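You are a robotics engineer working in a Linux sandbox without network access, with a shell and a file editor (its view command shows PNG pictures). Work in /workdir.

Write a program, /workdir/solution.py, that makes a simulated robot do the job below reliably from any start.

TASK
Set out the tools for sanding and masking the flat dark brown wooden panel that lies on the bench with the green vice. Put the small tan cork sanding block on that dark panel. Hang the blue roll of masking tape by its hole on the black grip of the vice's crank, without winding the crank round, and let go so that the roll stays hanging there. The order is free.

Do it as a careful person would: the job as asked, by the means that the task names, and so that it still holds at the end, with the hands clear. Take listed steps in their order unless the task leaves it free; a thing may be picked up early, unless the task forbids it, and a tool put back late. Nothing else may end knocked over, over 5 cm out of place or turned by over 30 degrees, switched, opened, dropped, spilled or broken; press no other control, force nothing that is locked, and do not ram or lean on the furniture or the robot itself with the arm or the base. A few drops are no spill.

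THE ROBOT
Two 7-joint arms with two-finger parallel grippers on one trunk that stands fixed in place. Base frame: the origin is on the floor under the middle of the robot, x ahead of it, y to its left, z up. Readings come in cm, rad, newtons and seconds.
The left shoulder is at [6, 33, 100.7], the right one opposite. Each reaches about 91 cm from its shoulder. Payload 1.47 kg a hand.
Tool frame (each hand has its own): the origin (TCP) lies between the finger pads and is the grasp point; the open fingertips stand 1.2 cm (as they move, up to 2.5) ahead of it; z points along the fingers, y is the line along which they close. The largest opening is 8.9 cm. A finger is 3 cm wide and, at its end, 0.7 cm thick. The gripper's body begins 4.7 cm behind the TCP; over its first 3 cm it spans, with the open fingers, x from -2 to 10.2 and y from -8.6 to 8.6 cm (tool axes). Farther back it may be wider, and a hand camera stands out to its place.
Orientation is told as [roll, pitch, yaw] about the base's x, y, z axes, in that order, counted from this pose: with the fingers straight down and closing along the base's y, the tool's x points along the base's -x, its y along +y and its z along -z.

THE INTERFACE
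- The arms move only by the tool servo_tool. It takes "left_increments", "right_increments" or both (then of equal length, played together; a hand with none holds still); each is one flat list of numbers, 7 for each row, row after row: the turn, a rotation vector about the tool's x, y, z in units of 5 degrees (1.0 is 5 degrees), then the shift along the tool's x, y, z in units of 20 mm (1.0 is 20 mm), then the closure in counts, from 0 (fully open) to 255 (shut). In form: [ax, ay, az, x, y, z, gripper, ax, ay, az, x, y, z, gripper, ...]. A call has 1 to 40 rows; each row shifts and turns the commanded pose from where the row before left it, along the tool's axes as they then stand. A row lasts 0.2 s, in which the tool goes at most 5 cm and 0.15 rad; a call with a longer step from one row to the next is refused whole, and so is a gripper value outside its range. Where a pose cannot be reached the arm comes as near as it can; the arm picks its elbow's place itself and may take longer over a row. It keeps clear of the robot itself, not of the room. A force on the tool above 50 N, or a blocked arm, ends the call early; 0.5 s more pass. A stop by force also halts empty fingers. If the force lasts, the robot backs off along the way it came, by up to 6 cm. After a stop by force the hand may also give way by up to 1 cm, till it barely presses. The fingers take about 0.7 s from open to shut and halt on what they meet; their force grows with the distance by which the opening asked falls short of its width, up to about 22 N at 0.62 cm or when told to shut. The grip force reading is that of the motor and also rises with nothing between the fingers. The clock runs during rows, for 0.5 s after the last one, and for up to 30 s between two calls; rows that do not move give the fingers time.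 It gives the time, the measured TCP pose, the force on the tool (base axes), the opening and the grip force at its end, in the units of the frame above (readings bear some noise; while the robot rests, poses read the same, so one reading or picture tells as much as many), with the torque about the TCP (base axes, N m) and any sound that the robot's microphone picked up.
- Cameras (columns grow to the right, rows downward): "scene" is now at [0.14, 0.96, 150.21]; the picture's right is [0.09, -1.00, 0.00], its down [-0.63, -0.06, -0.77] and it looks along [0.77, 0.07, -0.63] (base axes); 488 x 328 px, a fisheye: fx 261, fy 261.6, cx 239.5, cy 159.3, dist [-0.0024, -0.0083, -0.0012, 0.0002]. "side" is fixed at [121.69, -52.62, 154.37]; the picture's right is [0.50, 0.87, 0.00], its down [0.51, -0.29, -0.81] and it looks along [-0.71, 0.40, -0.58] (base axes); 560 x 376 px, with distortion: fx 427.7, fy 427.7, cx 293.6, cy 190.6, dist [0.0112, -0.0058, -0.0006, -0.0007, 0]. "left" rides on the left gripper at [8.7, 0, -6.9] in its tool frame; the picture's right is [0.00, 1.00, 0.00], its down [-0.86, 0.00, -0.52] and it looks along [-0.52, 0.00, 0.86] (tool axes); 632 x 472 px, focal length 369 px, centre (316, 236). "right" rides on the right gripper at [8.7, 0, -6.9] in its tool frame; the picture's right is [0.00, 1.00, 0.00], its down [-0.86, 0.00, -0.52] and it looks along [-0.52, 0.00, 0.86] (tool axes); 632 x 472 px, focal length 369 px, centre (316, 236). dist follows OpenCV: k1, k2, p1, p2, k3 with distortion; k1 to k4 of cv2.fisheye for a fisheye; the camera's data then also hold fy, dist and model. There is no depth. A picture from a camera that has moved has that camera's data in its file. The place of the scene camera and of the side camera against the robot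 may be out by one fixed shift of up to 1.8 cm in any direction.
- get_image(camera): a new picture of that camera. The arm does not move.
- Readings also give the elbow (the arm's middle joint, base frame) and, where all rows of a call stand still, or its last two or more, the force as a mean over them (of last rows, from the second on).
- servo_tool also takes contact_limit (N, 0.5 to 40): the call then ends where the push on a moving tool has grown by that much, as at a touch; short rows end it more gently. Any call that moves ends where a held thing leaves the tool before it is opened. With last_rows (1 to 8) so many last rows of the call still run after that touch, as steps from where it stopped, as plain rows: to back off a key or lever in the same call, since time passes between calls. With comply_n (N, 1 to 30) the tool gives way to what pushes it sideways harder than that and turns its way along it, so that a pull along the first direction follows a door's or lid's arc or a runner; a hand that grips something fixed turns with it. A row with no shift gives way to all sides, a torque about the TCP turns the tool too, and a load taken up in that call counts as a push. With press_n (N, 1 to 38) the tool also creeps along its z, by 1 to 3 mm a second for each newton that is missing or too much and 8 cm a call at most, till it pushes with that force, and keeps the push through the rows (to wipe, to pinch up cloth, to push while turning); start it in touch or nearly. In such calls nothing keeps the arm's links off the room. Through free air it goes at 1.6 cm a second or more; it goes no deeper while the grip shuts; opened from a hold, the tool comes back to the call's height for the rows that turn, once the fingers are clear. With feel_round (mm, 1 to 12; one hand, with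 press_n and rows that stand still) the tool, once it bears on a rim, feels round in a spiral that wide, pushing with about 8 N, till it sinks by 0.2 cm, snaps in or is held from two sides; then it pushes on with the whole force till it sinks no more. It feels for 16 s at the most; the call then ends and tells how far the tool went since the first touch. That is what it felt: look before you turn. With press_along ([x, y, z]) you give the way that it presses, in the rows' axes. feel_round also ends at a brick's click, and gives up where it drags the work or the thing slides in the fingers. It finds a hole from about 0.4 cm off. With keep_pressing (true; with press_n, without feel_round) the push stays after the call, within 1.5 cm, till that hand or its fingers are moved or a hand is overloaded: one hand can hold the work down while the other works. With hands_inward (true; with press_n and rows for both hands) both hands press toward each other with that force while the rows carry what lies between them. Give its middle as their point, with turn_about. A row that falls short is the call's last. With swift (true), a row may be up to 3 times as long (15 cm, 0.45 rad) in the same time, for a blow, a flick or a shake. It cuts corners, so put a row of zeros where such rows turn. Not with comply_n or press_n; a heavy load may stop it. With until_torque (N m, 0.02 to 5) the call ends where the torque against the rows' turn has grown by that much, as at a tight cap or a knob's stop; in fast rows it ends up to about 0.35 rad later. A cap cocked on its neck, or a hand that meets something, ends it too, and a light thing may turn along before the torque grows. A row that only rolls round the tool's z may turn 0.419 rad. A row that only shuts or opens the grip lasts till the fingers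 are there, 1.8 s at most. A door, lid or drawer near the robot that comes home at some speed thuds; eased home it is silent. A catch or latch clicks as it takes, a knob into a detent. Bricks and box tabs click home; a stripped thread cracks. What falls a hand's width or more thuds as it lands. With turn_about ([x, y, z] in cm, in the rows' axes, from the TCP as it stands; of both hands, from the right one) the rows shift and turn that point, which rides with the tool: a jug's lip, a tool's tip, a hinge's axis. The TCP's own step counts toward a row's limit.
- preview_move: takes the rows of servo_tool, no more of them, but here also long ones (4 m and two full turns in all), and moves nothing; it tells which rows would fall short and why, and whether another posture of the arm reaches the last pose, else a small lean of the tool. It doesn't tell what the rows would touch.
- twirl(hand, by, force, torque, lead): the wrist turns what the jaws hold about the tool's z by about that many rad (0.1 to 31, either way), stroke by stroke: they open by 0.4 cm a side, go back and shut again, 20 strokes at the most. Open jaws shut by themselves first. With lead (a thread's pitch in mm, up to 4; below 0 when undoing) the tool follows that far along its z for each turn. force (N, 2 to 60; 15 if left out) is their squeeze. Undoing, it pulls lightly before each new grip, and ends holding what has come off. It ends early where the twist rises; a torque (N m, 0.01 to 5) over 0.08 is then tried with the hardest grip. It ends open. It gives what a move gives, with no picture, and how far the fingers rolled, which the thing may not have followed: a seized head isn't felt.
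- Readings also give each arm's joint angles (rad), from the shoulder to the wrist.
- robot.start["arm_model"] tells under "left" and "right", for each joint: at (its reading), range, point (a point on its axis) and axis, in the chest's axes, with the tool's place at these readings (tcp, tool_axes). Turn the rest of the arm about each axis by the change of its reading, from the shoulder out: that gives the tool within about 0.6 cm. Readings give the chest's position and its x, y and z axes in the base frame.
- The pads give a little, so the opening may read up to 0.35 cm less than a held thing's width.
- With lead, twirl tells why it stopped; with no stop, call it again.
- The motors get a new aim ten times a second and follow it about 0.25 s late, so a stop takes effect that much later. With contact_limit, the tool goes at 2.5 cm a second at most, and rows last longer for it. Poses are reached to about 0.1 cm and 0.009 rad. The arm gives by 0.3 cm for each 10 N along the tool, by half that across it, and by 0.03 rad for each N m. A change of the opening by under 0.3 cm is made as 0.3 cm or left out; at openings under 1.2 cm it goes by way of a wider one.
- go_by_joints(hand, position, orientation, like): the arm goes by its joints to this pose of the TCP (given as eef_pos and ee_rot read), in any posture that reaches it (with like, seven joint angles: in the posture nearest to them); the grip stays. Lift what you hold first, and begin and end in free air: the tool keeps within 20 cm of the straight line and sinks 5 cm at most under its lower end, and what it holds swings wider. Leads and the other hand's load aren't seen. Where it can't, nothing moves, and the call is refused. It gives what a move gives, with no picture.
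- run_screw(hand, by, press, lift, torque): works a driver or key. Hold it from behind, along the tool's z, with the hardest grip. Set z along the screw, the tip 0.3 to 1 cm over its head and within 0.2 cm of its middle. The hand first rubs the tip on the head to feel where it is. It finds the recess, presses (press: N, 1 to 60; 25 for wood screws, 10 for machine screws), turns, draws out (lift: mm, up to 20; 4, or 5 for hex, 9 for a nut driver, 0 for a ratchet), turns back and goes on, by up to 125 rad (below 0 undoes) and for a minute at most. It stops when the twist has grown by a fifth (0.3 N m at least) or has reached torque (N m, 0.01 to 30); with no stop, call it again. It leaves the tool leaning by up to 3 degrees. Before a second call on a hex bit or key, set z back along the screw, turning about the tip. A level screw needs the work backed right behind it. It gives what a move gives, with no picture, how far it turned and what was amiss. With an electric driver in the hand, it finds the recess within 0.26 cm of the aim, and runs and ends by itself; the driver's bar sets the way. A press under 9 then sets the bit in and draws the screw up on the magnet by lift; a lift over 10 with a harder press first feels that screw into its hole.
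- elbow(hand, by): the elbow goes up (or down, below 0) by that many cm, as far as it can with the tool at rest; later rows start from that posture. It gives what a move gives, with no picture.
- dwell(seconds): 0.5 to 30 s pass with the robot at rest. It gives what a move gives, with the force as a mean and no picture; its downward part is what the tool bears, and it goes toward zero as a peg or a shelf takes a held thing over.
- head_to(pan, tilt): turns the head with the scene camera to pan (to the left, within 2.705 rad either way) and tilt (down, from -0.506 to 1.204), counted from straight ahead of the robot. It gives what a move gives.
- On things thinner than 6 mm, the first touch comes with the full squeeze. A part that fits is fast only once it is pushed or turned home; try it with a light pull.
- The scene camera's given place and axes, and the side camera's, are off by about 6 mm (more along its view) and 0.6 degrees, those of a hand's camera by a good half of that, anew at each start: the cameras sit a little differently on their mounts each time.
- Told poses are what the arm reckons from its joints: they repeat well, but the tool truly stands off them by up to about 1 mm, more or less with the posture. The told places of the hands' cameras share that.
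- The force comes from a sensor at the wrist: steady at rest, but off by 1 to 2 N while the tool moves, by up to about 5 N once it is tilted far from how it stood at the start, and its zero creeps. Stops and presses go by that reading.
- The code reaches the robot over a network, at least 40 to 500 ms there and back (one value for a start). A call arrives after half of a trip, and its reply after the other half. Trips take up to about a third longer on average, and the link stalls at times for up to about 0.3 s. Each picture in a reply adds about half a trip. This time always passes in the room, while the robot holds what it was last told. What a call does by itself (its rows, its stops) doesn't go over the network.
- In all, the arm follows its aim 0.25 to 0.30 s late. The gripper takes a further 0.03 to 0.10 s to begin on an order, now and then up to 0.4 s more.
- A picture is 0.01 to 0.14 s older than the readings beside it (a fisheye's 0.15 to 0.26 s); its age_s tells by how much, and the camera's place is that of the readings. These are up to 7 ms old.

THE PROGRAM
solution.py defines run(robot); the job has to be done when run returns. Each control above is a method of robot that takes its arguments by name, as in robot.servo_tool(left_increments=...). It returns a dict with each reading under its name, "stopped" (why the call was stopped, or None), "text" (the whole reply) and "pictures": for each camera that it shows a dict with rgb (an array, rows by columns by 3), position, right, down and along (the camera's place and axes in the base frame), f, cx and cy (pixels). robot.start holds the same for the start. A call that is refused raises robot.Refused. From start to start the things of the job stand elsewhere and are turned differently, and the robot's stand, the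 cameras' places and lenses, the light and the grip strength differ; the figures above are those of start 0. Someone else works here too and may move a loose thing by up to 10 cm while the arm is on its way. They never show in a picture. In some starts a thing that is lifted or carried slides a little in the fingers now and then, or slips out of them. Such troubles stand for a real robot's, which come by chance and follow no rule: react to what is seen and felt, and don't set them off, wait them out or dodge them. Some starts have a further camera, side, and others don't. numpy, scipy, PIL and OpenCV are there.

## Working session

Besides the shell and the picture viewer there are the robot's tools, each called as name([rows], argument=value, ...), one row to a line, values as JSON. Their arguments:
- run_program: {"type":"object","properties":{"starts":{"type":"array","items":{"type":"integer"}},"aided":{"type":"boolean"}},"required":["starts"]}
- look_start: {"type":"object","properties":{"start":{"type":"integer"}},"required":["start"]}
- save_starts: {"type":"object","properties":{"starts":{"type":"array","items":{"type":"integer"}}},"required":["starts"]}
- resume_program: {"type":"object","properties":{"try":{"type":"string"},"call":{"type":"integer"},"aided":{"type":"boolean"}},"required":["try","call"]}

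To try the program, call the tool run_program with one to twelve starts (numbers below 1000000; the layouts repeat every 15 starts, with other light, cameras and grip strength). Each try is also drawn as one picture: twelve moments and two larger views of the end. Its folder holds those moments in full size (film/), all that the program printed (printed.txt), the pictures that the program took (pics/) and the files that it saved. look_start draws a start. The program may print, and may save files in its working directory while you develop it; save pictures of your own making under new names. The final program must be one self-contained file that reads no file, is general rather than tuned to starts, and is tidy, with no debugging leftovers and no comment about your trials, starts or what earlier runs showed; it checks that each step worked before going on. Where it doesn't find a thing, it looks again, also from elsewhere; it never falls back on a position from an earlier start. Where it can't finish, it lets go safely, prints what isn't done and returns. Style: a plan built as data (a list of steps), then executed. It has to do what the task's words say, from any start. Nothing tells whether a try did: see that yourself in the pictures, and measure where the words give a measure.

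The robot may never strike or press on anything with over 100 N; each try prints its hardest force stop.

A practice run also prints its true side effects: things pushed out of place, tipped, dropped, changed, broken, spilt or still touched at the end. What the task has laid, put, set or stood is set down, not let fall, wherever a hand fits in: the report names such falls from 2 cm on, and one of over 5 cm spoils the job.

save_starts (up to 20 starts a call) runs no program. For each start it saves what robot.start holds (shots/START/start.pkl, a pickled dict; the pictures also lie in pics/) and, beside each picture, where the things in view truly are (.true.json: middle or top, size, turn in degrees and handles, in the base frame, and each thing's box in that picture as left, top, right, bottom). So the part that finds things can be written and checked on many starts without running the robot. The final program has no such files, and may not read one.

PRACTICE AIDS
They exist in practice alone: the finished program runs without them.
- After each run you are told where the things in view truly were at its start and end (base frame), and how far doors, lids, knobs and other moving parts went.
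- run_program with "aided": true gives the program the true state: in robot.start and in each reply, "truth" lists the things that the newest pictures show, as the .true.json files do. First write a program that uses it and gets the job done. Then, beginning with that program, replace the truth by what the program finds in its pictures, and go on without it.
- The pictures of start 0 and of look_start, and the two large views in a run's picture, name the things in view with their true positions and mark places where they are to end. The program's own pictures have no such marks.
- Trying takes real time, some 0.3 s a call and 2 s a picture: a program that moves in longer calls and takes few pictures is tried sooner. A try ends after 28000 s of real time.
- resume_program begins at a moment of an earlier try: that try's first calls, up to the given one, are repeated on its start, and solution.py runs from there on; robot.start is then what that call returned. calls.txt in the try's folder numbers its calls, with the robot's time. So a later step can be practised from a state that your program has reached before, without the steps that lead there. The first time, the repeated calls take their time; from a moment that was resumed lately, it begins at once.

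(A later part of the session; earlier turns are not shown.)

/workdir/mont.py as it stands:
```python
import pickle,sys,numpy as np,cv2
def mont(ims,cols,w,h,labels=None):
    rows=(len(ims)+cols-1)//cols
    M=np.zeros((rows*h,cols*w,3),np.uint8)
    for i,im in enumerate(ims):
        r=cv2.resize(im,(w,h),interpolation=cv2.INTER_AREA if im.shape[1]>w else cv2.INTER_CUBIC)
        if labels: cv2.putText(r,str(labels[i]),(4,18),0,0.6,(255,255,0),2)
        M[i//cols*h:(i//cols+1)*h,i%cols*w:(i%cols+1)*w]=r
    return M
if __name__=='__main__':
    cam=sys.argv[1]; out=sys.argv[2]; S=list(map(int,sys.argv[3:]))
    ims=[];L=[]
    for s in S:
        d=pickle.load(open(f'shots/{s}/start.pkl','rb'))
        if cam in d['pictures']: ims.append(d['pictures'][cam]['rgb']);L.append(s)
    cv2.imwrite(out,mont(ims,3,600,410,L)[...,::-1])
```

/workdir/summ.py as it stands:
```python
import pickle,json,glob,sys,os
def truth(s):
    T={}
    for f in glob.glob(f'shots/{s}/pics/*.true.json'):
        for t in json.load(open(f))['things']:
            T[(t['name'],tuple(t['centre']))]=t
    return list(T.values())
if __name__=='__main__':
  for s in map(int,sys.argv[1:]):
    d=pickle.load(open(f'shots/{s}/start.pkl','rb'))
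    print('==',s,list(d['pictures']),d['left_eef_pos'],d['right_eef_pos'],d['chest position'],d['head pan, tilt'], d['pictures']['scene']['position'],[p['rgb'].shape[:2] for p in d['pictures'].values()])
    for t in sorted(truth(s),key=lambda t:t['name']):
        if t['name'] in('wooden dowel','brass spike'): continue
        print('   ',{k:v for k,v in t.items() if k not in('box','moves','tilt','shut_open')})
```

View /workdir/runs/002_start0/film.png

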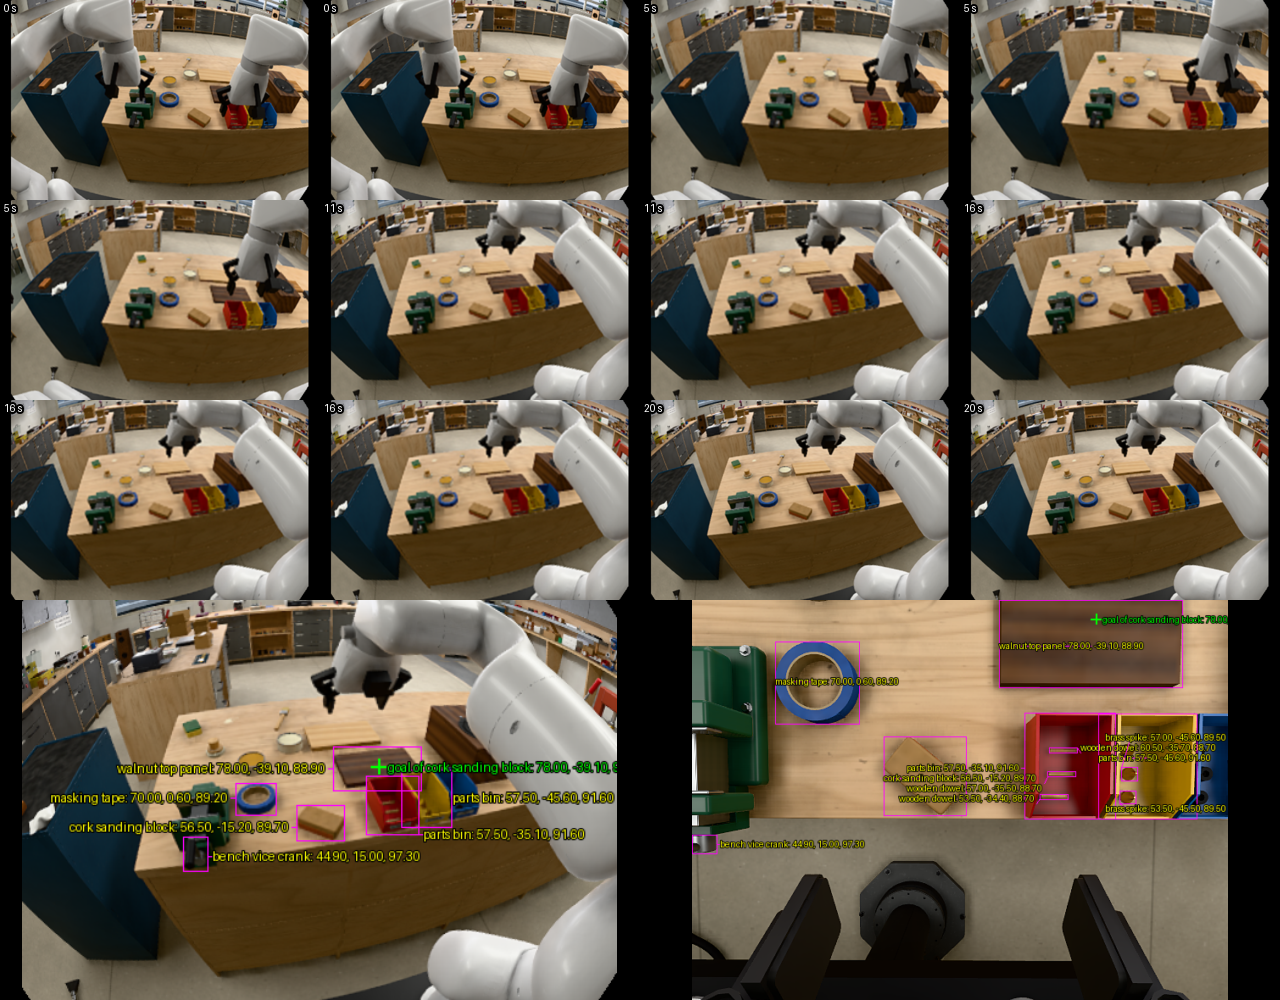

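```bash
cd /workdir; cat > kin.py <<'E'
import numpy as np
from scipy.spatial.transform import Rotation as Rot
UP=np.array([0.,0.,1.])
DOWN_POSE=np.diag([-1.,1.,-1.])
def unit(v):
    v=np.asarray(v,float); return v/np.linalg.norm(v)
def turn(axis,a):
    x,y,z=axis; K=np.array([[0,-z,y],[z,0,-x],[-y,x,0.]])
    return np.eye(3)+np.sin(a)*K+(1-np.cos(a))*K@K
def heading(a): return np.array([np.cos(a),np.sin(a),0.])
def leaning(yaw,lean):
    h=heading(yaw); z=np.sin(lean)*h-np.cos(lean)*UP; x=np.cos(lean)*h+np.sin(lean)*UP
    return np.column_stack([x,np.cross(z,x),z])
def rotvec(R): return Rot.from_matrix(R).as_rotvec()
class Arm:
    def __init__(s,start,hand):
        m=start['arm_model'][hand]; c=np.array(start['chest position']); A=np.array(start['chest axes']).T
        s.at=np.array(m['at']); s.lo,s.hi=np.array(m['range']).T
        s.point=np.array(m['point'])@A.T+c; s.axis=np.array([unit(a) for a in m['axis']])@A.T
        s.tcp=A@np.array(m['tcp'])+c; s.R=Rot.from_matrix(A@np.array(m['tool_axes']).T).as_matrix()
        s.shoulder=s.point[0]
    def fk(s,q):
        R=np.eye(3); t=np.zeros(3); P=np.zeros((7,3)); W=np.zeros((7,3))
        for i in range(7):
            P[i]=R@s.point[i]+t; W[i]=R@s.axis[i]
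            R=R@turn(s.axis[i],q[i]-s.at[i]); t=P[i]-R@s.point[i]
        return R@s.tcp+t,R@s.R,P,W
    def ik(s,p,R,q,rest=None,margin=0.08,iters=60):
        q=np.array(q,float)
        for k in range(iters):
            pc,Rc,P,W=s.fk(q)
            e=np.r_[(p-pc)/30,rotvec(R@Rc.T)]
            if np.abs(e).max()<1e-3 and (rest is None or k>8): return q
            J=np.vstack([np.cross(W,pc-P).T/30,W.T])
            Ji=J.T@np.linalg.inv(J@J.T+(1e-4+0.02*min(1,e@e))*np.eye(6))
            d=Ji@e
            if rest is not None and k<20: d+=(np.eye(7)-Ji@J)@(rest-q)*0.3
            q=np.clip(q+d*min(1,0.5/np.abs(d).max()),s.lo+margin,s.hi-margin)
        return None
E
cat > reach.py <<'E'
import pickle,numpy as np
from kin import *
from summ import truth
np.set_printoptions(precision=2,suppress=True,linewidth=150)
for s in range(15):
    d=pickle.load(open(f'shots/{s}/start.pkl','rb')); A=Arm(d,'right')
    T={t['name']:t for t in truth(s)}
    b=T['cork sanding block']; c=np.array(b['centre']); yaw=np.radians(b['yaw']+90)
    rad=np.arctan2(*(c-A.shoulder)[1::-1])
    if np.cos(yaw-rad)<0: yaw+=np.pi
    out=[]
    for off in (0,2.5):
      for lean in range(0,70,5):
        rest=np.array([rad,0.3,0,1.5,0,1.2,0])
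        q=A.ik(c+[0,0,0.5]-off*heading(yaw),leaning(yaw,np.radians(lean)),rest,rest)
        if q is not None: break
      out.append((off,lean,None if q is None else q.round(2)))
    print(s,round(np.linalg.norm((c-A.shoulder)[:2]),1),round(np.degrees(np.arccos(np.cos(yaw-rad)))),out)
    k=T['bench vice crank']; ax=np.array(k['axis']); h=np.array(k['handles'][0]); yaw=np.arctan2(ax[1],ax[0])
    if s in(0,1,2,4,8,11):
      for side in (1,-1):
       for back in (0,10):
        R=leaning(yaw,np.pi/2); p=h-[0,0,2.7]+side*4.7*R[:,1]-(1.4+back)*R[:,2]
        sols=[]
        rng=np.random.default_rng(0)
        for i in range(25):
            q0=rng.uniform(A.lo,A.hi)*0.7; q0[1]=abs(q0[1])*0.5
            q=A.ik(p,R,q0,np.array([1,0.3,0,1.5,0,0,0]))
            if q is not None:
                P=A.fk(q)[2]; sols.append((-P[3][2],q,P[3],P[5]))
        sols.sort(key=lambda x:x[0]); print('   hang',side,back,len(sols),[x[1:] for x in sols[:1]])
E
python3 reach.py | sed 's/array//g'
```

```text
0 53.5 32 [(0, 0, ([ 0.28,  0.28,  0.06,  1.88, -0.02,  0.98, -0.54])), (2.5, 0, ([ 0.27,  0.21,  0.04,  1.97, -0.01,  0.96, -0.57]))]
   hang 1 0 14 [(([ 1.3 ,  0.32,  0.01,  2.2 , -1.79,  1.42,  2.54]), ([  9.73, -19.4 , 126.9 ]), ([ 16.42,   5.98, 103.58]))]
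   hang 1 10 14 [(([ 1.47,  0.28,  0.09,  2.26, -1.59,  1.59,  2.54]), ([  6.82, -19.83, 127.37]), ([  6.42,   6.  , 103.58]))]
   hang -1 0 16 [(([ 1.63,  0.58, -0.33,  1.84, -1.62,  1.29,  2.42]), ([  6.59, -12.8 , 122.54]), ([ 16.42,  14.69, 103.04]))]
   hang -1 10 15 [(([ 1.78,  0.53, -0.26,  1.9 , -1.5 ,  1.46,  2.41]), ([  3.35, -13.83, 123.31]), ([  6.42,  14.65, 103.  ]))]
1 78.2 50 [(0, 30, ([ 0.57,  1.12, -0.33,  0.68, -0.16,  1.08,  1.06])), (2.5, 25, ([ 0.57,  1.07, -0.29,  0.72, -0.12,  1.13,  1.04]))]
   hang 1 0 16 [(([ 1.47,  0.44, -0.16,  2.02, -1.72,  1.37,  2.48]), ([  8.5 , -15.88, 124.93]), ([ 16.43,  10.64, 103.33]))]
   hang 1 10 15 [(([ 1.63,  0.41, -0.07,  2.07, -1.56,  1.54,  2.48]), ([  5.47, -16.56, 125.52]), ([  6.43,  10.63, 103.32]))]
   hang -1 0 12 [(([ 1.96,  0.87, -0.82,  1.63, -1.26,  1.01,  2.29]), ([  0.25,  -8.61, 116.79]), ([ 16.43,  19.  , 102.33]))]
   hang -1 10 12 [(([ 1.99,  0.74, -0.57,  1.68, -1.31,  1.3 ,  2.31]), ([ -0.83, -10.82, 119.36]), ([  6.42,  19.07, 102.43]))]
2 83.5 10 [(0, 35, ([ 0.16,  1.09,  0.11,  0.8 ,  0.05,  0.65, -0.25])), (2.5, 25, ([ 0.18,  1.14,  0.07,  0.62,  0.03,  0.96, -0.22]))]
   hang 1 0 15 [(([ 1.1 ,  0.24,  0.05,  2.31, -1.93,  1.35,  2.59]), ([ 11.22, -22.09, 127.91]), ([ 21.42,   1.31, 103.79]))]
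   hang 1 10 13 [(([ 1.49,  0.17, -0.08,  2.42, -1.7 ,  1.48,  2.59]), ([  7.2 , -23.04, 128.74]), ([ 11.42,   1.32, 103.79]))]
   hang -1 0 15 [(([ 1.39,  0.47, -0.19,  1.98, -1.79,  1.28,  2.49]), ([ 10.12, -15.58, 124.5 ]), ([ 21.42,  10.09, 103.37]))]
   hang -1 10 15 [(([ 1.52,  0.4 , -0.08,  2.08, -1.65,  1.47,  2.49]), ([  7.27, -16.76, 125.63]), ([ 11.42,  10.07, 103.36]))]
3 80.8 47 [(0, 40, ([ 0.51,  1.17, -0.42,  0.69, -0.23,  0.93,  1.11])), (2.5, 30, ([ 0.43,  1.25, -0.32,  0.42, -0.13,  1.17,  1.  ]))]
4 66.1 61 [(0, 0, ([-0.34,  0.75, -0.16,  1.16,  0.12,  1.24,  1.  ])), (2.5, 0, ([-0.3 ,  0.69, -0.16,  1.26,  0.11,  1.2 ,  1.04]))]
   hang 1 0 17 [(([ 0.8 ,  0.07,  0.19,  2.54, -1.4 ,  1.68,  2.62]), ([ 10.31, -27.16, 129.55]), ([ 23.28,  -6.95, 103.93]))]
   hang 1 10 14 [(([ 1.27,  0.16, -0.  ,  2.42, -1.15,  1.82,  2.63]), ([  8.9 , -23.56, 128.77]), ([ 16.25,   0.17, 103.95]))]
   hang -1 0 17 [(([ 1.2 ,  0.32, -0.28,  2.22, -1.4 ,  1.59,  2.52]), ([ 12.39, -20.56, 126.96]), ([ 29.47,  -0.75, 103.52]))]
   hang -1 10 16 [(([ 1.46,  0.39, -0.31,  2.12, -1.19,  1.71,  2.5 ]), ([  9.35, -17.49, 125.87]), ([ 22.29,   6.21, 103.41]))]
5 84.1 36 [(0, 45, ([ 0.68,  1.22, -0.44,  0.67, -0.22,  0.73,  0.96])), (2.5, 35, ([ 0.64,  1.22, -0.31,  0.54, -0.16,  0.95,  0.85]))]
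6 79.4 2 [(0, 20, ([ 0.48,  1.14,  0.01,  0.58,  0.  ,  1.07, -0.04])), (2.5, 15, ([ 0.48,  1.06,  0.01,  0.69,  0.  ,  1.13, -0.04]))]
7 74.2 19 [(0, 10, ([ 0.44,  1.01, -0.07,  0.74, -0.  ,  1.22,  0.34])), (2.5, 5, ([ 0.44,  0.97, -0.05,  0.78,  0.02,  1.3 ,  0.34]))]
8 75.7 3 [(0, 15, ([ 0.13,  0.95, -0.01,  0.89, -0.  ,  1.04,  0.06])), (2.5, 5, ([ 0.13,  1.13, -0.01,  0.5 ,  0.  ,  1.42,  0.05]))]
   hang 1 0 14 [(([ 1.21,  0.2 ,  0.07,  2.38, -1.83,  1.43,  2.59]), ([  9.5 , -22.72, 128.43]), ([ 16.42,   1.32, 103.78]))]
   hang 1 10 12 [(([ 1.57,  0.15, -0.01,  2.43, -1.58,  1.56,  2.59]), ([  6.08, -23.28, 128.85]), ([  6.42,   1.32, 103.78]))]
   hang -1 0 14 [(([ 1.46,  0.43, -0.14,  2.04, -1.73,  1.38,  2.49]), ([  8.65, -16.29, 125.21]), ([ 16.42,  10.09, 103.36]))]
   hang -1 10 15 [(([ 1.59,  0.39, -0.03,  2.09, -1.57,  1.56,  2.49]), ([  5.88, -16.95, 125.78]), ([  6.42,  10.08, 103.36]))]
9 81.0 3 [(0, 25, ([ 0.34,  1.11, -0.02,  0.68, -0.01,  0.92,  0.06])), (2.5, 20, ([ 0.34,  1.03, -0.02,  0.78, -0.01,  0.98,  0.06]))]
10 89.5 5 [(0, 60, ([ 0.3 ,  1.36, -0.2 ,  0.6 , -0.01,  0.15,  0.23])), (2.5, 45, ([ 0.28,  1.22, -0.09,  0.67, -0.03,  0.47,  0.17]))]
11 82.8 3 [(0, 30, ([ 0.42,  1.13, -0.03,  0.68, -0.01,  0.81,  0.07])), (2.5, 25, ([ 0.42,  1.04, -0.02,  0.81, -0.01,  0.86,  0.07]))]
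   hang 1 0 16 [(([ 1.41,  0.49, -0.21,  1.96, -1.78,  1.28,  2.48]), ([  9.98, -15.18, 124.19]), ([ 21.42,  10.65, 103.33]))]
   hang 1 10 15 [(([ 1.54,  0.42, -0.11,  2.06, -1.64,  1.46,  2.48]), ([  7.02, -16.36, 125.35]), ([ 11.42,  10.64, 103.32]))]
   hang -1 0 12 [(([ 1.74,  0.84, -0.66,  1.56, -1.41,  1.03,  2.31]), ([  4.95,  -8.21, 117.12]), ([ 21.42,  19.11, 102.44]))]
   hang -1 10 13 [(([ 1.94,  0.77, -0.64,  1.66, -1.33,  1.19,  2.31]), ([  0.44, -10.01, 118.75]), ([ 11.42,  19.09, 102.45]))]
12 78.1 21 [(0, 20, ([ 0.58,  1.05, -0.12,  0.74, -0.04,  1.03,  0.43])), (2.5, 15, ([ 0.58,  1.  , -0.1 ,  0.8 , -0.02,  1.11,  0.42]))]
13 87.8 13 [(0, 50, ([ 0.41,  1.27, -0.26,  0.65, -0.08,  0.4 ,  0.43])), (2.5, 40, ([ 0.4 ,  1.18, -0.17,  0.69, -0.07,  0.6 ,  0.36]))]
14 57.4 90 [(0, 0, ([-0.8 ,  0.42,  0.23,  1.69, -0.11,  1.04, -1.49])), (2.5, 0, ([-0.83,  0.42,  0.22,  1.69, -0.1 ,  1.04, -1.54]))]
```

View /workdir/runs/002_start0/pics/008_right.png

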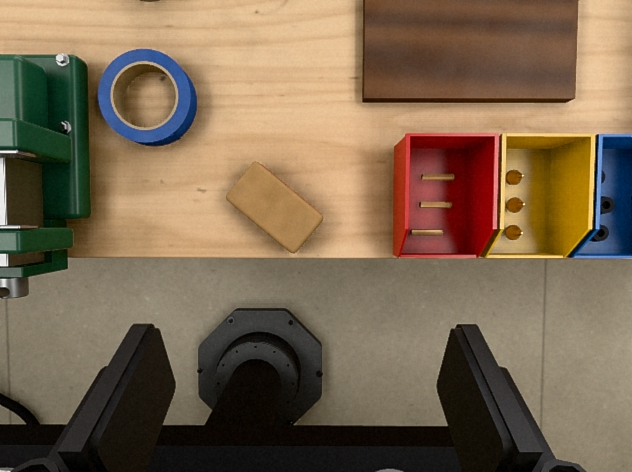

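```bash
cd /workdir; cat kin.py > solution.py; cat >> solution.py <<'E'
import pickle
def rpy(R): return list(Rot.from_matrix(R@DOWN_POSE).as_euler('xyz'))
def run(robot):
    out=[]
    robot.go_by_joints(hand='right',position=[40,-15,120],orientation=[0,0,3.14])
    x=np.array([0,0.515,-0.857]); z=np.array([0,-0.857,-0.515]); R=np.column_stack([x,np.cross(z,x),z])
    robot.go_by_joints(hand='left',position=[40,14.6,132],orientation=rpy(R))
    r=robot.servo_tool(right_increments=[0,0,0,0,0,0,200]); out.append((r,robot.get_image(camera='left')['pictures']['left'],robot.get_image(camera='right')['pictures']['right']))
    robot.go_by_joints(hand='right',position=[40,-15,120],orientation=[0,0,-1.571])
    for g in (200,140,80,0):
        r=robot.servo_tool(right_increments=[0,0,0,0,0,0,g]); out.append((r,robot.get_image(camera='left')['pictures']['left'],robot.get_image(camera='right')['pictures']['right']))
    pickle.dump(out,open('grip.pkl','wb'))
E
```

```text
(no output)
```

run_program(starts=[0])

```text
start 0: the program ran to its end; ended at 22 s after 18 calls; force stops 0; side effects: none; picture: runs/003_start0/film.png
truly, at the start (base frame, cm): cork sanding block middle [56.5, -15.2, 89.7], turned 141.0 degrees; walnut top panel middle [78.0, -39.1, 88.9], turned -90.0 degrees; masking tape middle [70.0, 0.6, 89.2], turned -54.0 degrees; bench vice crank middle [44.9, 15.0, 97.3], turned to 0.0 degrees (shut 0.0, open 2400.0); bench vice jaw middle [52.8, 15.0, 95.4], slid to 0.0 (shut 0.0, open 6.0); wooden dowel middle [53.5, -34.4, 88.7], turned -90.0 degrees; parts bin middle [57.5, -35.1, 91.6], turned -90.0 degrees; wooden dowel middle [57.0, -35.5, 88.7], turned -90.0 degrees; wooden dowel middle [60.5, -35.7, 88.7], turned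 -90.0 degrees; brass spike middle [53.5, -45.5, 89.5], turned -90.0 degrees; parts bin middle [57.5, -45.6, 91.6], turned -90.0 degrees; brass spike middle [57.0, -45.6, 89.5], turned -90.0 degrees
truly, at the end (base frame, cm): cork sanding block middle [56.5, -15.2, 89.7], turned 141.0 degrees; walnut top panel middle [78.0, -39.1, 88.9], turned -90.0 degrees; masking tape middle [70.0, 0.6, 89.2], turned -54.0 degrees; bench vice crank middle [44.9, 15.0, 97.3], turned to 0.0 degrees (shut 0.0, open 2400.0); bench vice jaw middle [52.8, 15.0, 95.4], slid to 0.0 (shut 0.0, open 6.0); wooden dowel middle [53.5, -34.4, 88.7], turned -90.0 degrees; parts bin middle [57.5, -35.1, 91.6], turned -90.0 degrees; wooden dowel middle [57.0, -35.5, 88.7], turned -90.0 degrees; wooden dowel middle [60.5, -35.7, 88.7], turned -90.0 degrees
truly, parts that move: bench vice crank turns from 0 (shut) to 2400 (open) degrees: 0 at the start, 0 to 0 on the way, 0 at the end; bench vice jaw slides from 0 (shut) to 60 (open) mm: 0 at the start, 0 to 0 on the way, 0 at the end
```

```bash
cd /workdir; cat >> kin.py <<'E'
def pose_of(r,hand):
    return np.array(r[hand+'_eef_pos']), Rot.from_euler('xyz',r[hand+'_ee_rot']).as_matrix()@DOWN_POSE
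def project(pic,P):
    d=np.asarray(P,float)-pic['position']; x,y,z=d@pic['right'],d@pic['down'],d@pic['along']
    if pic.get('model')=='fisheye':
        r=np.hypot(x,y)+1e-9; t=np.arctan2(r,z); k=pic['dist']; t2=t*t
        s=t*(1+t2*(k[0]+t2*(k[1]+t2*(k[2]+t2*k[3]))))/r; s=np.where(t<1.4,s,1e3)
    else: s=1/np.maximum(z,1e-3)
    return np.stack([pic['cx']+pic['f']*x*s,pic['cy']+pic.get('fy',pic['f'])*y*s],-1)
E
cat > g.py <<'E'
import pickle,cv2
from kin import *
from mont import mont
o=pickle.load(open('runs/003_start0/grip.pkl','rb')); ims=[]
for i,(r,L,Rr) in enumerate(o):
    p,R=pose_of(r,'right'); u=np.arange(-12,12,0.04); w=np.arange(-18,4,0.04); U,W=np.meshgrid(u,w)
    ax=R[:,0] if i==0 else R[:,1]
    P=p+U[...,None]*ax+W[...,None]*R[:,2]
    if i>0:
        tow=R[:,0]*np.sign(R[:,0]@(L['position']-p)); P=P+1.5*tow
    uv=project(L,P).astype(np.float32); im=cv2.remap(L['rgb'],uv[...,0],uv[...,1],cv2.INTER_CUBIC)
    im=(255*(im/255.)**0.6).astype(np.uint8)
    for k in range(-12,12,2): cv2.line(im,(int((k+12)/.04),0),(int((k+12)/.04),999),(255,0,0) if k==0 else (0,200,0),1)
    for k in range(-18,4,2): cv2.line(im,(0,int((k+18)/.04)),(999,int((k+18)/.04)),(255,0,0) if k==0 else (0,200,0),1)
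    ims.append(im); print(r['right_width'])
ims.append(o[1][2]['rgb'])
cv2.imwrite('v/a.png',mont(ims,3,600,550)[...,::-1])
E
python3 g.py
```

```text
1.89
1.89
3.96
6.08
8.88
```

View /workdir/v/a.png

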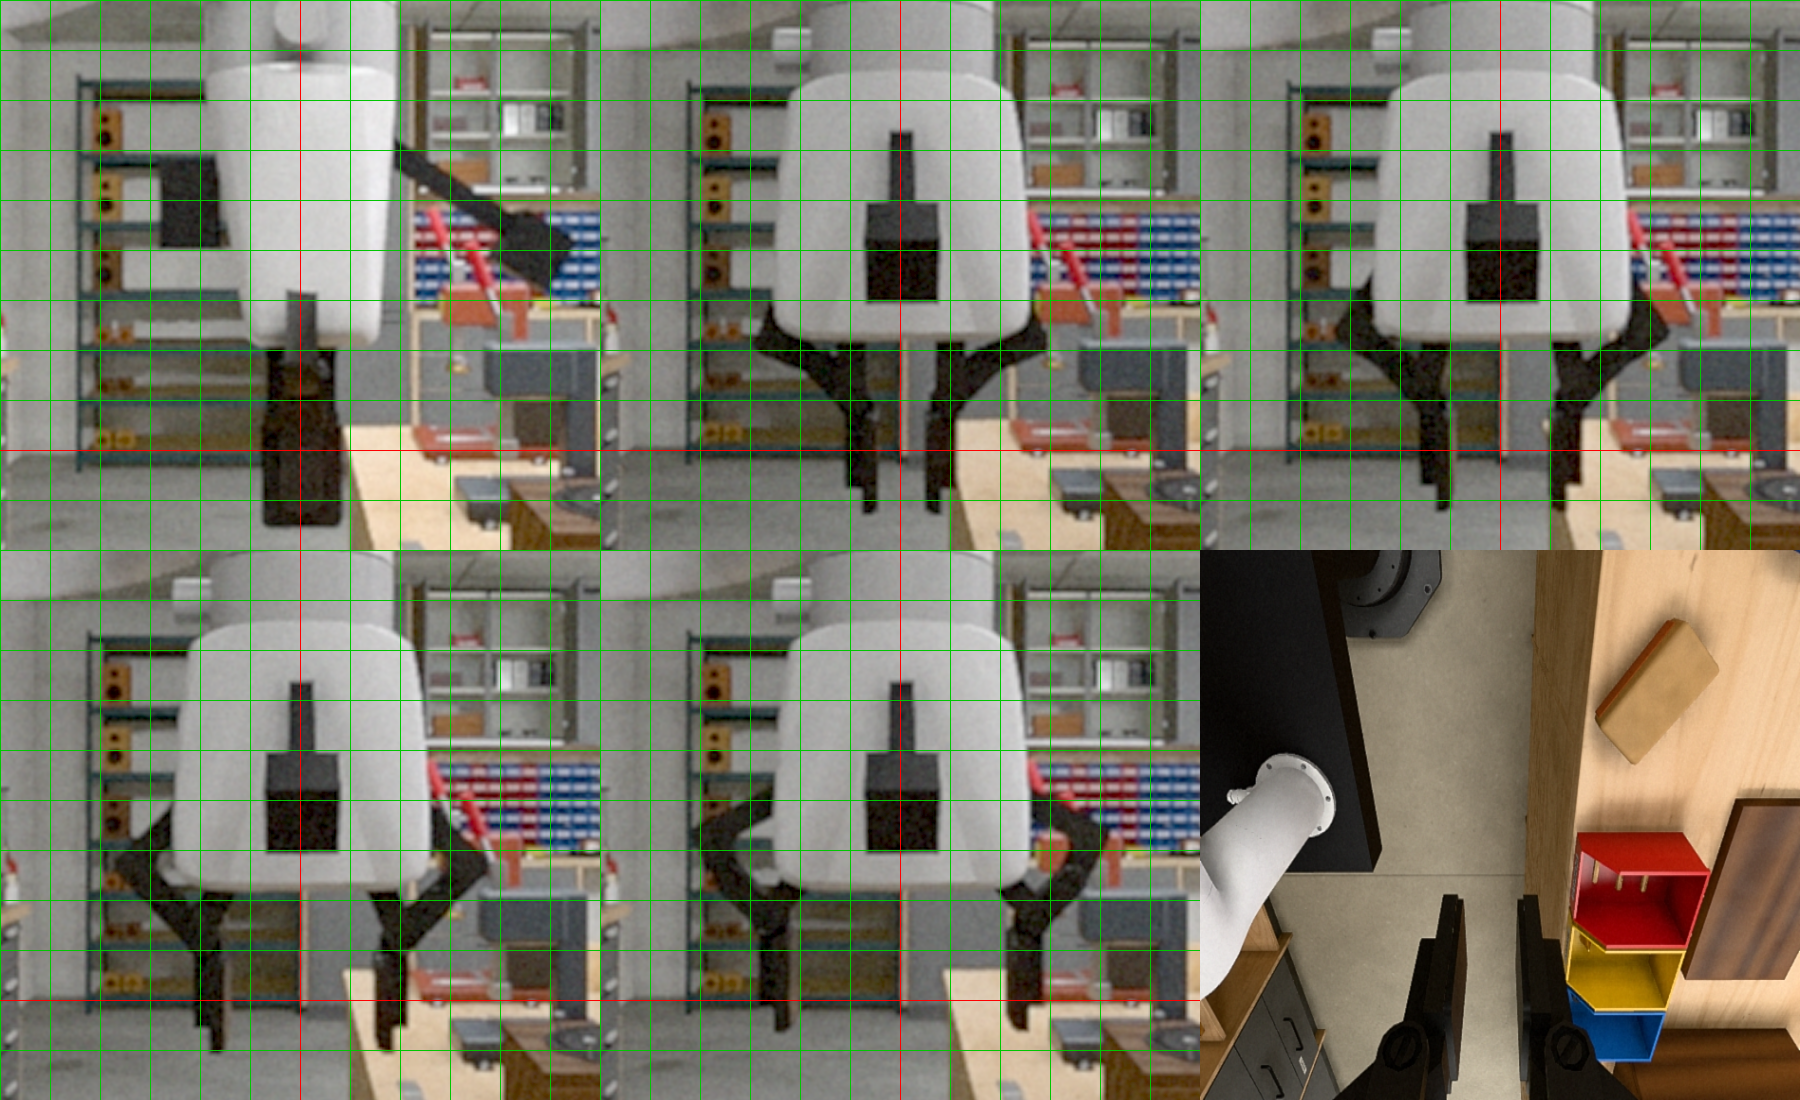

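```bash
cd /workdir; cat > g.py <<'E'
import pickle,cv2
from kin import *
from mont import mont
from summ import truth
ims=[]
def rect(pic,o,a,b,ra,rb,res):
    U,W=np.meshgrid(np.arange(*ra,res),np.arange(*rb,res)); P=o+U[...,None]*a+W[...,None]*b
    uv=project(pic,P).astype(np.float32); im=cv2.remap(pic['rgb'],uv[...,0],uv[...,1],cv2.INTER_CUBIC)
    im=(255*(im/255.)**0.7).astype(np.uint8)
    for k in range(ra[0],ra[1],2): cv2.line(im,(int((k-ra[0])/res),0),(int((k-ra[0])/res),999),(255,0,0) if k==0 else (255,255,0),1)
    for k in range(rb[0],rb[1],2): cv2.line(im,(0,int((k-rb[0])/res)),(999,int((k-rb[0])/res)),(255,0,0) if k==0 else (255,255,0),1)
    return im
X,Y,Z=np.eye(3)
for s,cam,mode in((6,'left','top'),(7,'left','top'),(9,'side','side'),(14,'side','side'),(7,'left','tape'),(11,'side','base')):
    d=pickle.load(open(f'shots/{s}/start.pkl','rb')); T={t['name']:t for t in truth(s)}
    k=T['bench vice crank']; h=np.array(k['handles'][0]); ax=np.array(k['axis']); lat=np.cross(Z,ax); pic=d['pictures'][cam]
    if mode=='top': ims.append(rect(pic,h,ax,-lat,(-8,16),(-12,12),0.04))
    if mode=='side': ims.append(rect(pic,h,ax,-Z,(-8,16),(-6,18),0.04))
    if mode=='tape': ims.append(rect(pic,np.array(T['masking tape']['centre'])+1.3*Z,ax,-lat,(-8,8),(-8,8),0.025))
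    if mode=='base': ims.append(rect(pic,h-11*Z,ax,-lat,(0,40),(-20,20),0.06))
cv2.imwrite('v/a.png',mont(ims,3,600,600)[...,::-1])
E
python3 g.py
```

```text
(no output)
```

View /workdir/v/a.png

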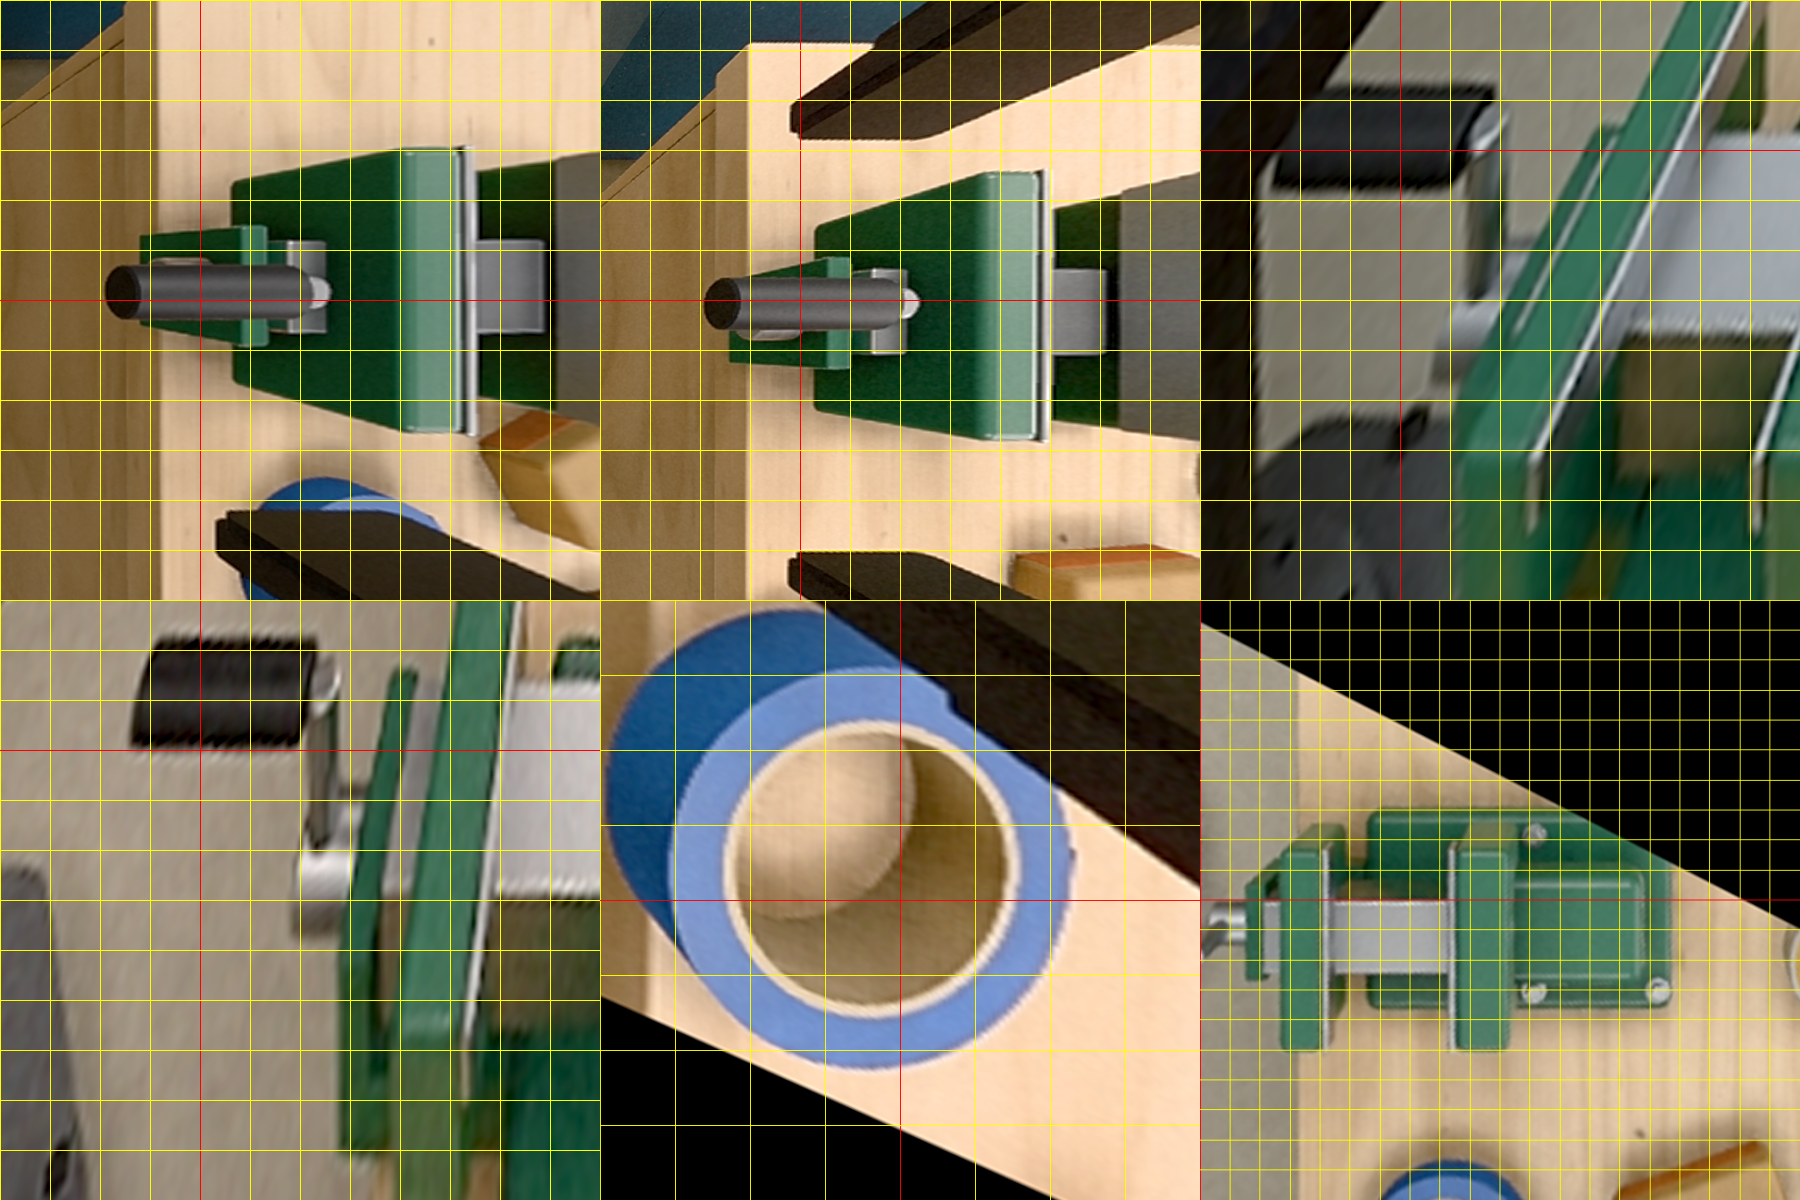

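```bash
cd /workdir; cat > aided.py <<'E'
import pickle
def counts(w): return float(np.interp(w,[0,1.89,3.68,5.4,7.2,8.88],[255,200,150,100,50,0]))
def rpy(R): return [float(a) for a in Rot.from_matrix(R@DOWN_POSE).as_euler('xyz')]
LOG=[]
class Hand(Arm):
    def __init__(s,robot,hand):
        super().__init__(robot.start,hand); s.robot=robot; s.hand=hand; s.r=robot.start; s.g=0.; s.truth={}
    def pose(s): return pose_of(s.r,s.hand)
    def q(s): return np.array(s.r[s.hand+'_joint angles'])
    def rows(s,poses,speed=1.):
        p,R=s.pose(); rows=[]
        for p1,R1 in poses:
            v=rotvec(R.T@R1); L=max(np.linalg.norm(p1-p)/3,np.linalg.norm(v)/0.1)/speed
            n=int(np.ceil(L*1.4))+1; t=np.linspace(0,1,n+1); u=0.3*t+0.7*t*t*(3-2*t)
            Rk=R
            for du in np.diff(u):
                rows.append([*np.degrees(v*du)/5,*(Rk.T@(p1-p)*du/2),s.g]); Rk=Rk@Rot.from_rotvec(v*du).as_matrix()
            p,R=p1,R1
        return rows
    def move(s,*poses,speed=1.,touch=None,tag=''):
        rows=s.rows(poses,speed); kw={} if touch is None else dict(contact_limit=touch)
        for i in range(0,len(rows),40):
            s.r=s.robot.servo_tool(**{s.hand+'_increments':[float(x) for r in rows[i:i+40] for x in r]},**kw)
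            if s.r['stopped']: break
        p,R=s.pose(); h=s.hand
        print(f"{tag:10s} t={s.r['clock']} err",(p-poses[-1][0]).round(2),round(np.linalg.norm(rotvec(R.T@poses[-1][1])),3),'q',s.q().round(2),'F',s.r[h+'_ft_force'],'w',s.r[h+'_width'],s.r[h+'_grasp_force'],s.r['stopped'],[k for k in s.r if 'short' in k or 'sound' in k])
    def grip(s,w):
        s.g=counts(w); s.r=s.robot.servo_tool(**{s.hand+'_increments':[0,0,0,0,0,0,s.g]}); print('  grip',w,s.r[s.hand+'_width'],s.r[s.hand+'_grasp_force'],s.r[s.hand+'_ft_force'])
    def jump(s,p,R,like=None):
        kw={} if like is None else dict(like=[float(x) for x in like])
        s.r=s.robot.go_by_joints(hand=s.hand,position=[float(x) for x in p],orientation=rpy(R),**kw); print('jump',s.q().round(2),s.r['stopped'])
    def look(s,tag,cam=None):
        cam=cam or s.hand; r=s.robot.get_image(camera=cam); T=r['truth']; T=T['things'] if isinstance(T,dict) else T
        for t in T: s.truth[t['name']]=t
        LOG.append(dict(tag=tag,pic=r['pictures'][cam],truth=dict(s.truth),pose=s.pose(),width=s.r[s.hand+'_width']))
def run(robot):
    try: go(robot)
    finally:
        import cv2
        for l in LOG: l['pic']['rgb']=cv2.imencode('.png',l['pic']['rgb'])[1]
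        pickle.dump(LOG,open('log.pkl','wb'))
def go(robot):
    H=Hand(robot,'right'); L=Hand(robot,'left')
    for h in (H,L):
        p,R=h.pose(); h.move((np.r_[p[:2],124],R),tag='up')
    L.jump([22,52,126],leaning(0.9,0.3),[-0.9,-0.6,0,1.4,0,1.6,0])
    H.jump([22,-52,126],leaning(-0.9,0.3),[-0.9,-0.6,0,1.4,0,1.6,0])
    robot.head_to(pan=-0.25,tilt=0.7); H.look('scene','scene'); T=H.truth
    k=T['bench vice crank']; ax=np.array(k['axis']); vy=np.arctan2(ax[1],ax[0]); hd=np.array(k['handles'][0])
    def radial(c): return np.arctan2(*(c-H.shoulder)[1::-1])
    def view(c,dist,lean,yaw=None):
        yaw=radial(c) if yaw is None else yaw
        R=leaning(yaw,lean); al=R@[-.515,0,.857]; return (c-dist*al-R@[8.7,0,-6.9],R)
    mid=np.mean([T[n]['centre'] for n in('cork sanding block','walnut top panel','masking tape')],0)
    p,R=view(mid,50,0.9); H.jump(p,R,[radial(mid),0,0,1.5,0,1,0]); H.look('survey')
    c=np.array(T['walnut top panel']['centre']); H.move(view(c,36,0.9),tag='vpanel'); H.look('panel')
    c=np.array(T['cork sanding block']['centre']); H.move(view(c,32,0.85),tag='vblock'); H.look('block')
    for attempt in range(3):
        b=T['cork sanding block']; c=np.array(b['centre']); yaw=np.radians(b['yaw']+90); rad=radial(c)
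        if np.cos(yaw-rad)<0: yaw+=np.pi
        for lean,off in [(0,0),(10,0),(20,0),(30,0),(35,1),(40,2),(45,2.5),(50,3),(55,3)]:
            R=leaning(yaw,np.radians(lean)); low=2.0*np.cos(np.radians(lean))+1.5*np.sin(np.radians(lean))
            p=np.r_[(c-off*heading(yaw)-0.8*R[:,2])[:2],c[2]-1.7+0.5+low]; rest=np.array([rad,0.3,0,1.5,0,1.2,0])
            q=H.ik(p,R,rest,rest)
            if q is not None and q[3]>0.7: break
        print('block',lean,off,q)
        H.move((p-7*R[:,2]+4*UP,R),tag='pre'); H.look('preblock')
        if np.linalg.norm(np.array(T['cork sanding block']['centre'])-c)>0.5: print('MOVED'); continue
        H.move((p,R),touch=6,tag='down'); H.grip(0); H.move((p+5*UP-2*heading(rad),R),tag='lift'); H.look('heldblock')
        break
    pc=np.array(T['walnut top panel']['centre']); py=radial(pc); pc=pc-2*heading(py); Z=turn(UP,py-yaw); p2=pc+Z@(p-c)+2.6*UP; R2=Z@R
    H.move((p2+3*UP,R2),tag='over'); H.look('overpanel'); H.move((p2-0.6*UP,R2),touch=4,tag='set'); H.grip(8.88)
    H.move((p2-7*R2[:,2]+5*UP,R2),tag='off'); H.look('placed')
    c=np.array(T['masking tape']['centre']); H.move(view(c,34,0.6),tag='vtape'); H.look('tape')
    H.move(view(hd+3*ax,28,0.5,vy+0.5),tag='vgrip'); H.look('grip1')
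    H.move(view(hd+3*ax+0*UP,24,0.9,vy),tag='vgrip'); H.look('grip2')
    H.grip(4.6)
    for attempt in range(3):
        c=np.array(T['masking tape']['centre']); R=leaning(vy-1.3,0); p=np.r_[(c+4.55*R[:,1])[:2],90.75]
        H.move((p+14*UP,R),tag='pre'); H.look('pretape')
        if np.linalg.norm(np.array(T['masking tape']['centre'])-c)>0.5: print('MOVED'); continue
        H.move((p+3*UP,R),tag='near'); H.move((p,R),touch=6,tag='down'); H.grip(0); H.move((p+16*UP,R),tag='lift'); H.look('heldtape'); break
    inh=np.array([0,-4.55,1.5]); Rh=leaning(vy,np.pi/2); tip=hd-3.3*ax
    pre=tip-3.5*ax-0.7*UP-Rh@inh
    Rm=leaning(vy,0.8)
    H.move((pre+12*UP+6*ax+12*Rh[:,1],Rm),tag='mid'); H.move((pre+5*UP,Rh),(pre,Rh),tag='prehang'); H.look('prehang'); H.look('s','scene')
    H.move((pre+7.3*ax,Rh),touch=4,tag='thread'); H.look('threaded')
    H.move((pre+7.3*ax-2.6*UP,Rh),touch=2,speed=0.1,tag='lower'); H.look('lowered')
    H.grip(3.6); H.look('released'); p,R=H.pose()
    H.move((p-9*ax,R),touch=4,tag='back'); H.look('back'); H.move(view(hd,26,0.9,vy+0.3),tag='vhung'); H.look('hung')
    robot.dwell(seconds=3); H.look('s2','scene')
E
cat kin.py aided.py > solution.py
```

```text
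(no output)
```

run_program(starts=[1], aided=true)

```text
start 1: the program crashed; ended at 14 s after 6 calls; force stops 0; side effects: none; picture: runs/004_start1/film.png
truly, at the start (base frame, cm): cork sanding block middle [79.8, -7.1, 89.7], turned -121.0 degrees; walnut top panel middle [77.4, -30.4, 88.9], turned 76.0 degrees; masking tape middle [59.7, -7.9, 89.2], turned 103.0 degrees; bench vice crank middle [44.9, 20.0, 97.3], turned to 0.0 degrees (shut 0.0, open 2400.0); bench vice jaw middle [52.8, 20.0, 95.4], slid to 0.0 (shut 0.0, open 6.0); wooden dowel middle [53.5, -26.6, 88.7], turned -90.0 degrees; parts bin middle [57.5, -27.3, 91.6], turned -90.0 degrees; wooden dowel middle [57.0, -27.7, 88.7], turned -90.0 degrees; brass spike middle [53.5, -37.7, 89.5], turned -90.0 degrees; wooden dowel middle [60.5, -27.9, 88.7], turned -90.0 degrees; parts bin middle [57.5, -37.8, 91.6], turned -90.0 degrees; brass spike middle [57.0, -37.8, 89.5], turned -90.0 degrees; brass spike middle [60.5, -37.6, 89.5], turned -90.0 degrees
truly, at the end (base frame, cm): cork sanding block middle [79.8, -7.1, 89.7], turned -121.0 degrees; walnut top panel middle [77.4, -30.4, 88.9], turned 76.0 degrees; masking tape middle [59.7, -7.9, 89.2], turned 103.0 degrees
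truly, parts that move: bench vice crank turns from 0 (shut) to 2400 (open) degrees: 0 at the start, 0 to 0 on the way, 0 at the end; bench vice jaw slides from 0 (shut) to 60 (open) mm: 0 at the start, 0 to 0 on the way, 0 at the end
up         t=1.5 err [-0.02  0.03  0.01] 0.002 q [ 1.23 -0.44 -0.48  1.59 -0.21  1.94 -2.43] F [0.3, 0.1, -0.4] w 8.87 0.1 None []
up         t=4.0 err [-0.02  0.03 -0.06] 0.002 q [ 0.82 -0.16 -0.18  1.41 -0.03  1.89 -2.51] F [0.0, -0.1, 0.2] w 8.87 0.0 None []
jump [-0.86 -0.79 -0.    1.9  -0.01  1.73  0.04] None
jump [-0.87 -0.78  0.    1.89 -0.01  1.74  0.03] None
Traceback (most recent call last):
  File "solution.py", line 85, in run
    try: go(robot)
         ~~^^^^^^^
  File "solution.py", line 97, in go
    k=T['bench vice crank']; ax=np.array(k['axis']); vy=np.arctan2(ax[1],ax[0]); hd=np.array(k['handles'][0])
      ~^^^^^^^^^^^^^^^^^^^^
KeyError: 'bench vice crank'
```

```bash
cd /workdir; python3 -c "
import pickle
L=pickle.load(open('runs/004_start1/log.pkl','rb')); print(L[0]['truth'].keys())"; ls runs/004_start1/pics
```

```text
dict_keys(['cork sanding block', 'walnut top panel', 'masking tape'])
000_left.json
000_left.png
000_right.json
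000_right.png
000_scene.json
000_scene.png
000_side.json
000_side.png
008_scene.json
008_scene.png
```

View /workdir/runs/004_start1/film/11_14s.png

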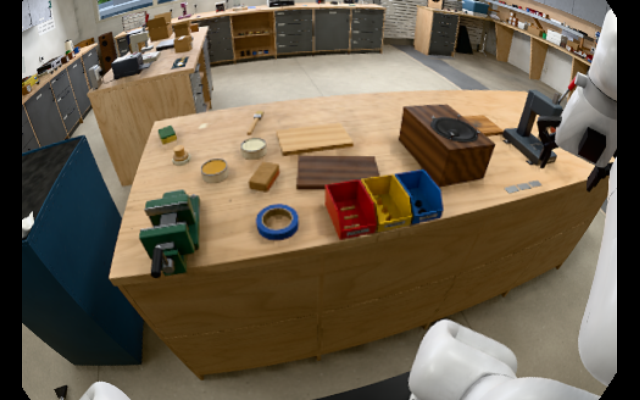

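```bash
cd /workdir; python3 - <<'E'
s=open('aided.py').read()
s=s.replace("    robot.head_to(pan=-0.25,tilt=0.7)","    T=robot.start['truth']; T=T['things'] if isinstance(T,dict) else T; H.truth={t['name']:t for t in T}\n    robot.head_to(pan=-0.25,tilt=0.7)")
s=s.replace("H.jump([22,-52,126],leaning(-0.9,0.3),[-0.9,","H.jump([6,-60,128],leaning(-1.57,0.3),[-1.57,").replace("L.jump([22,52,126],leaning(0.9,0.3),[-0.9,","L.jump([6,60,128],leaning(1.57,0.3),[-1.57,")
open('aided.py','w').write(s)
E
cat kin.py aided.py > solution.py
```

```text
(no output)
```

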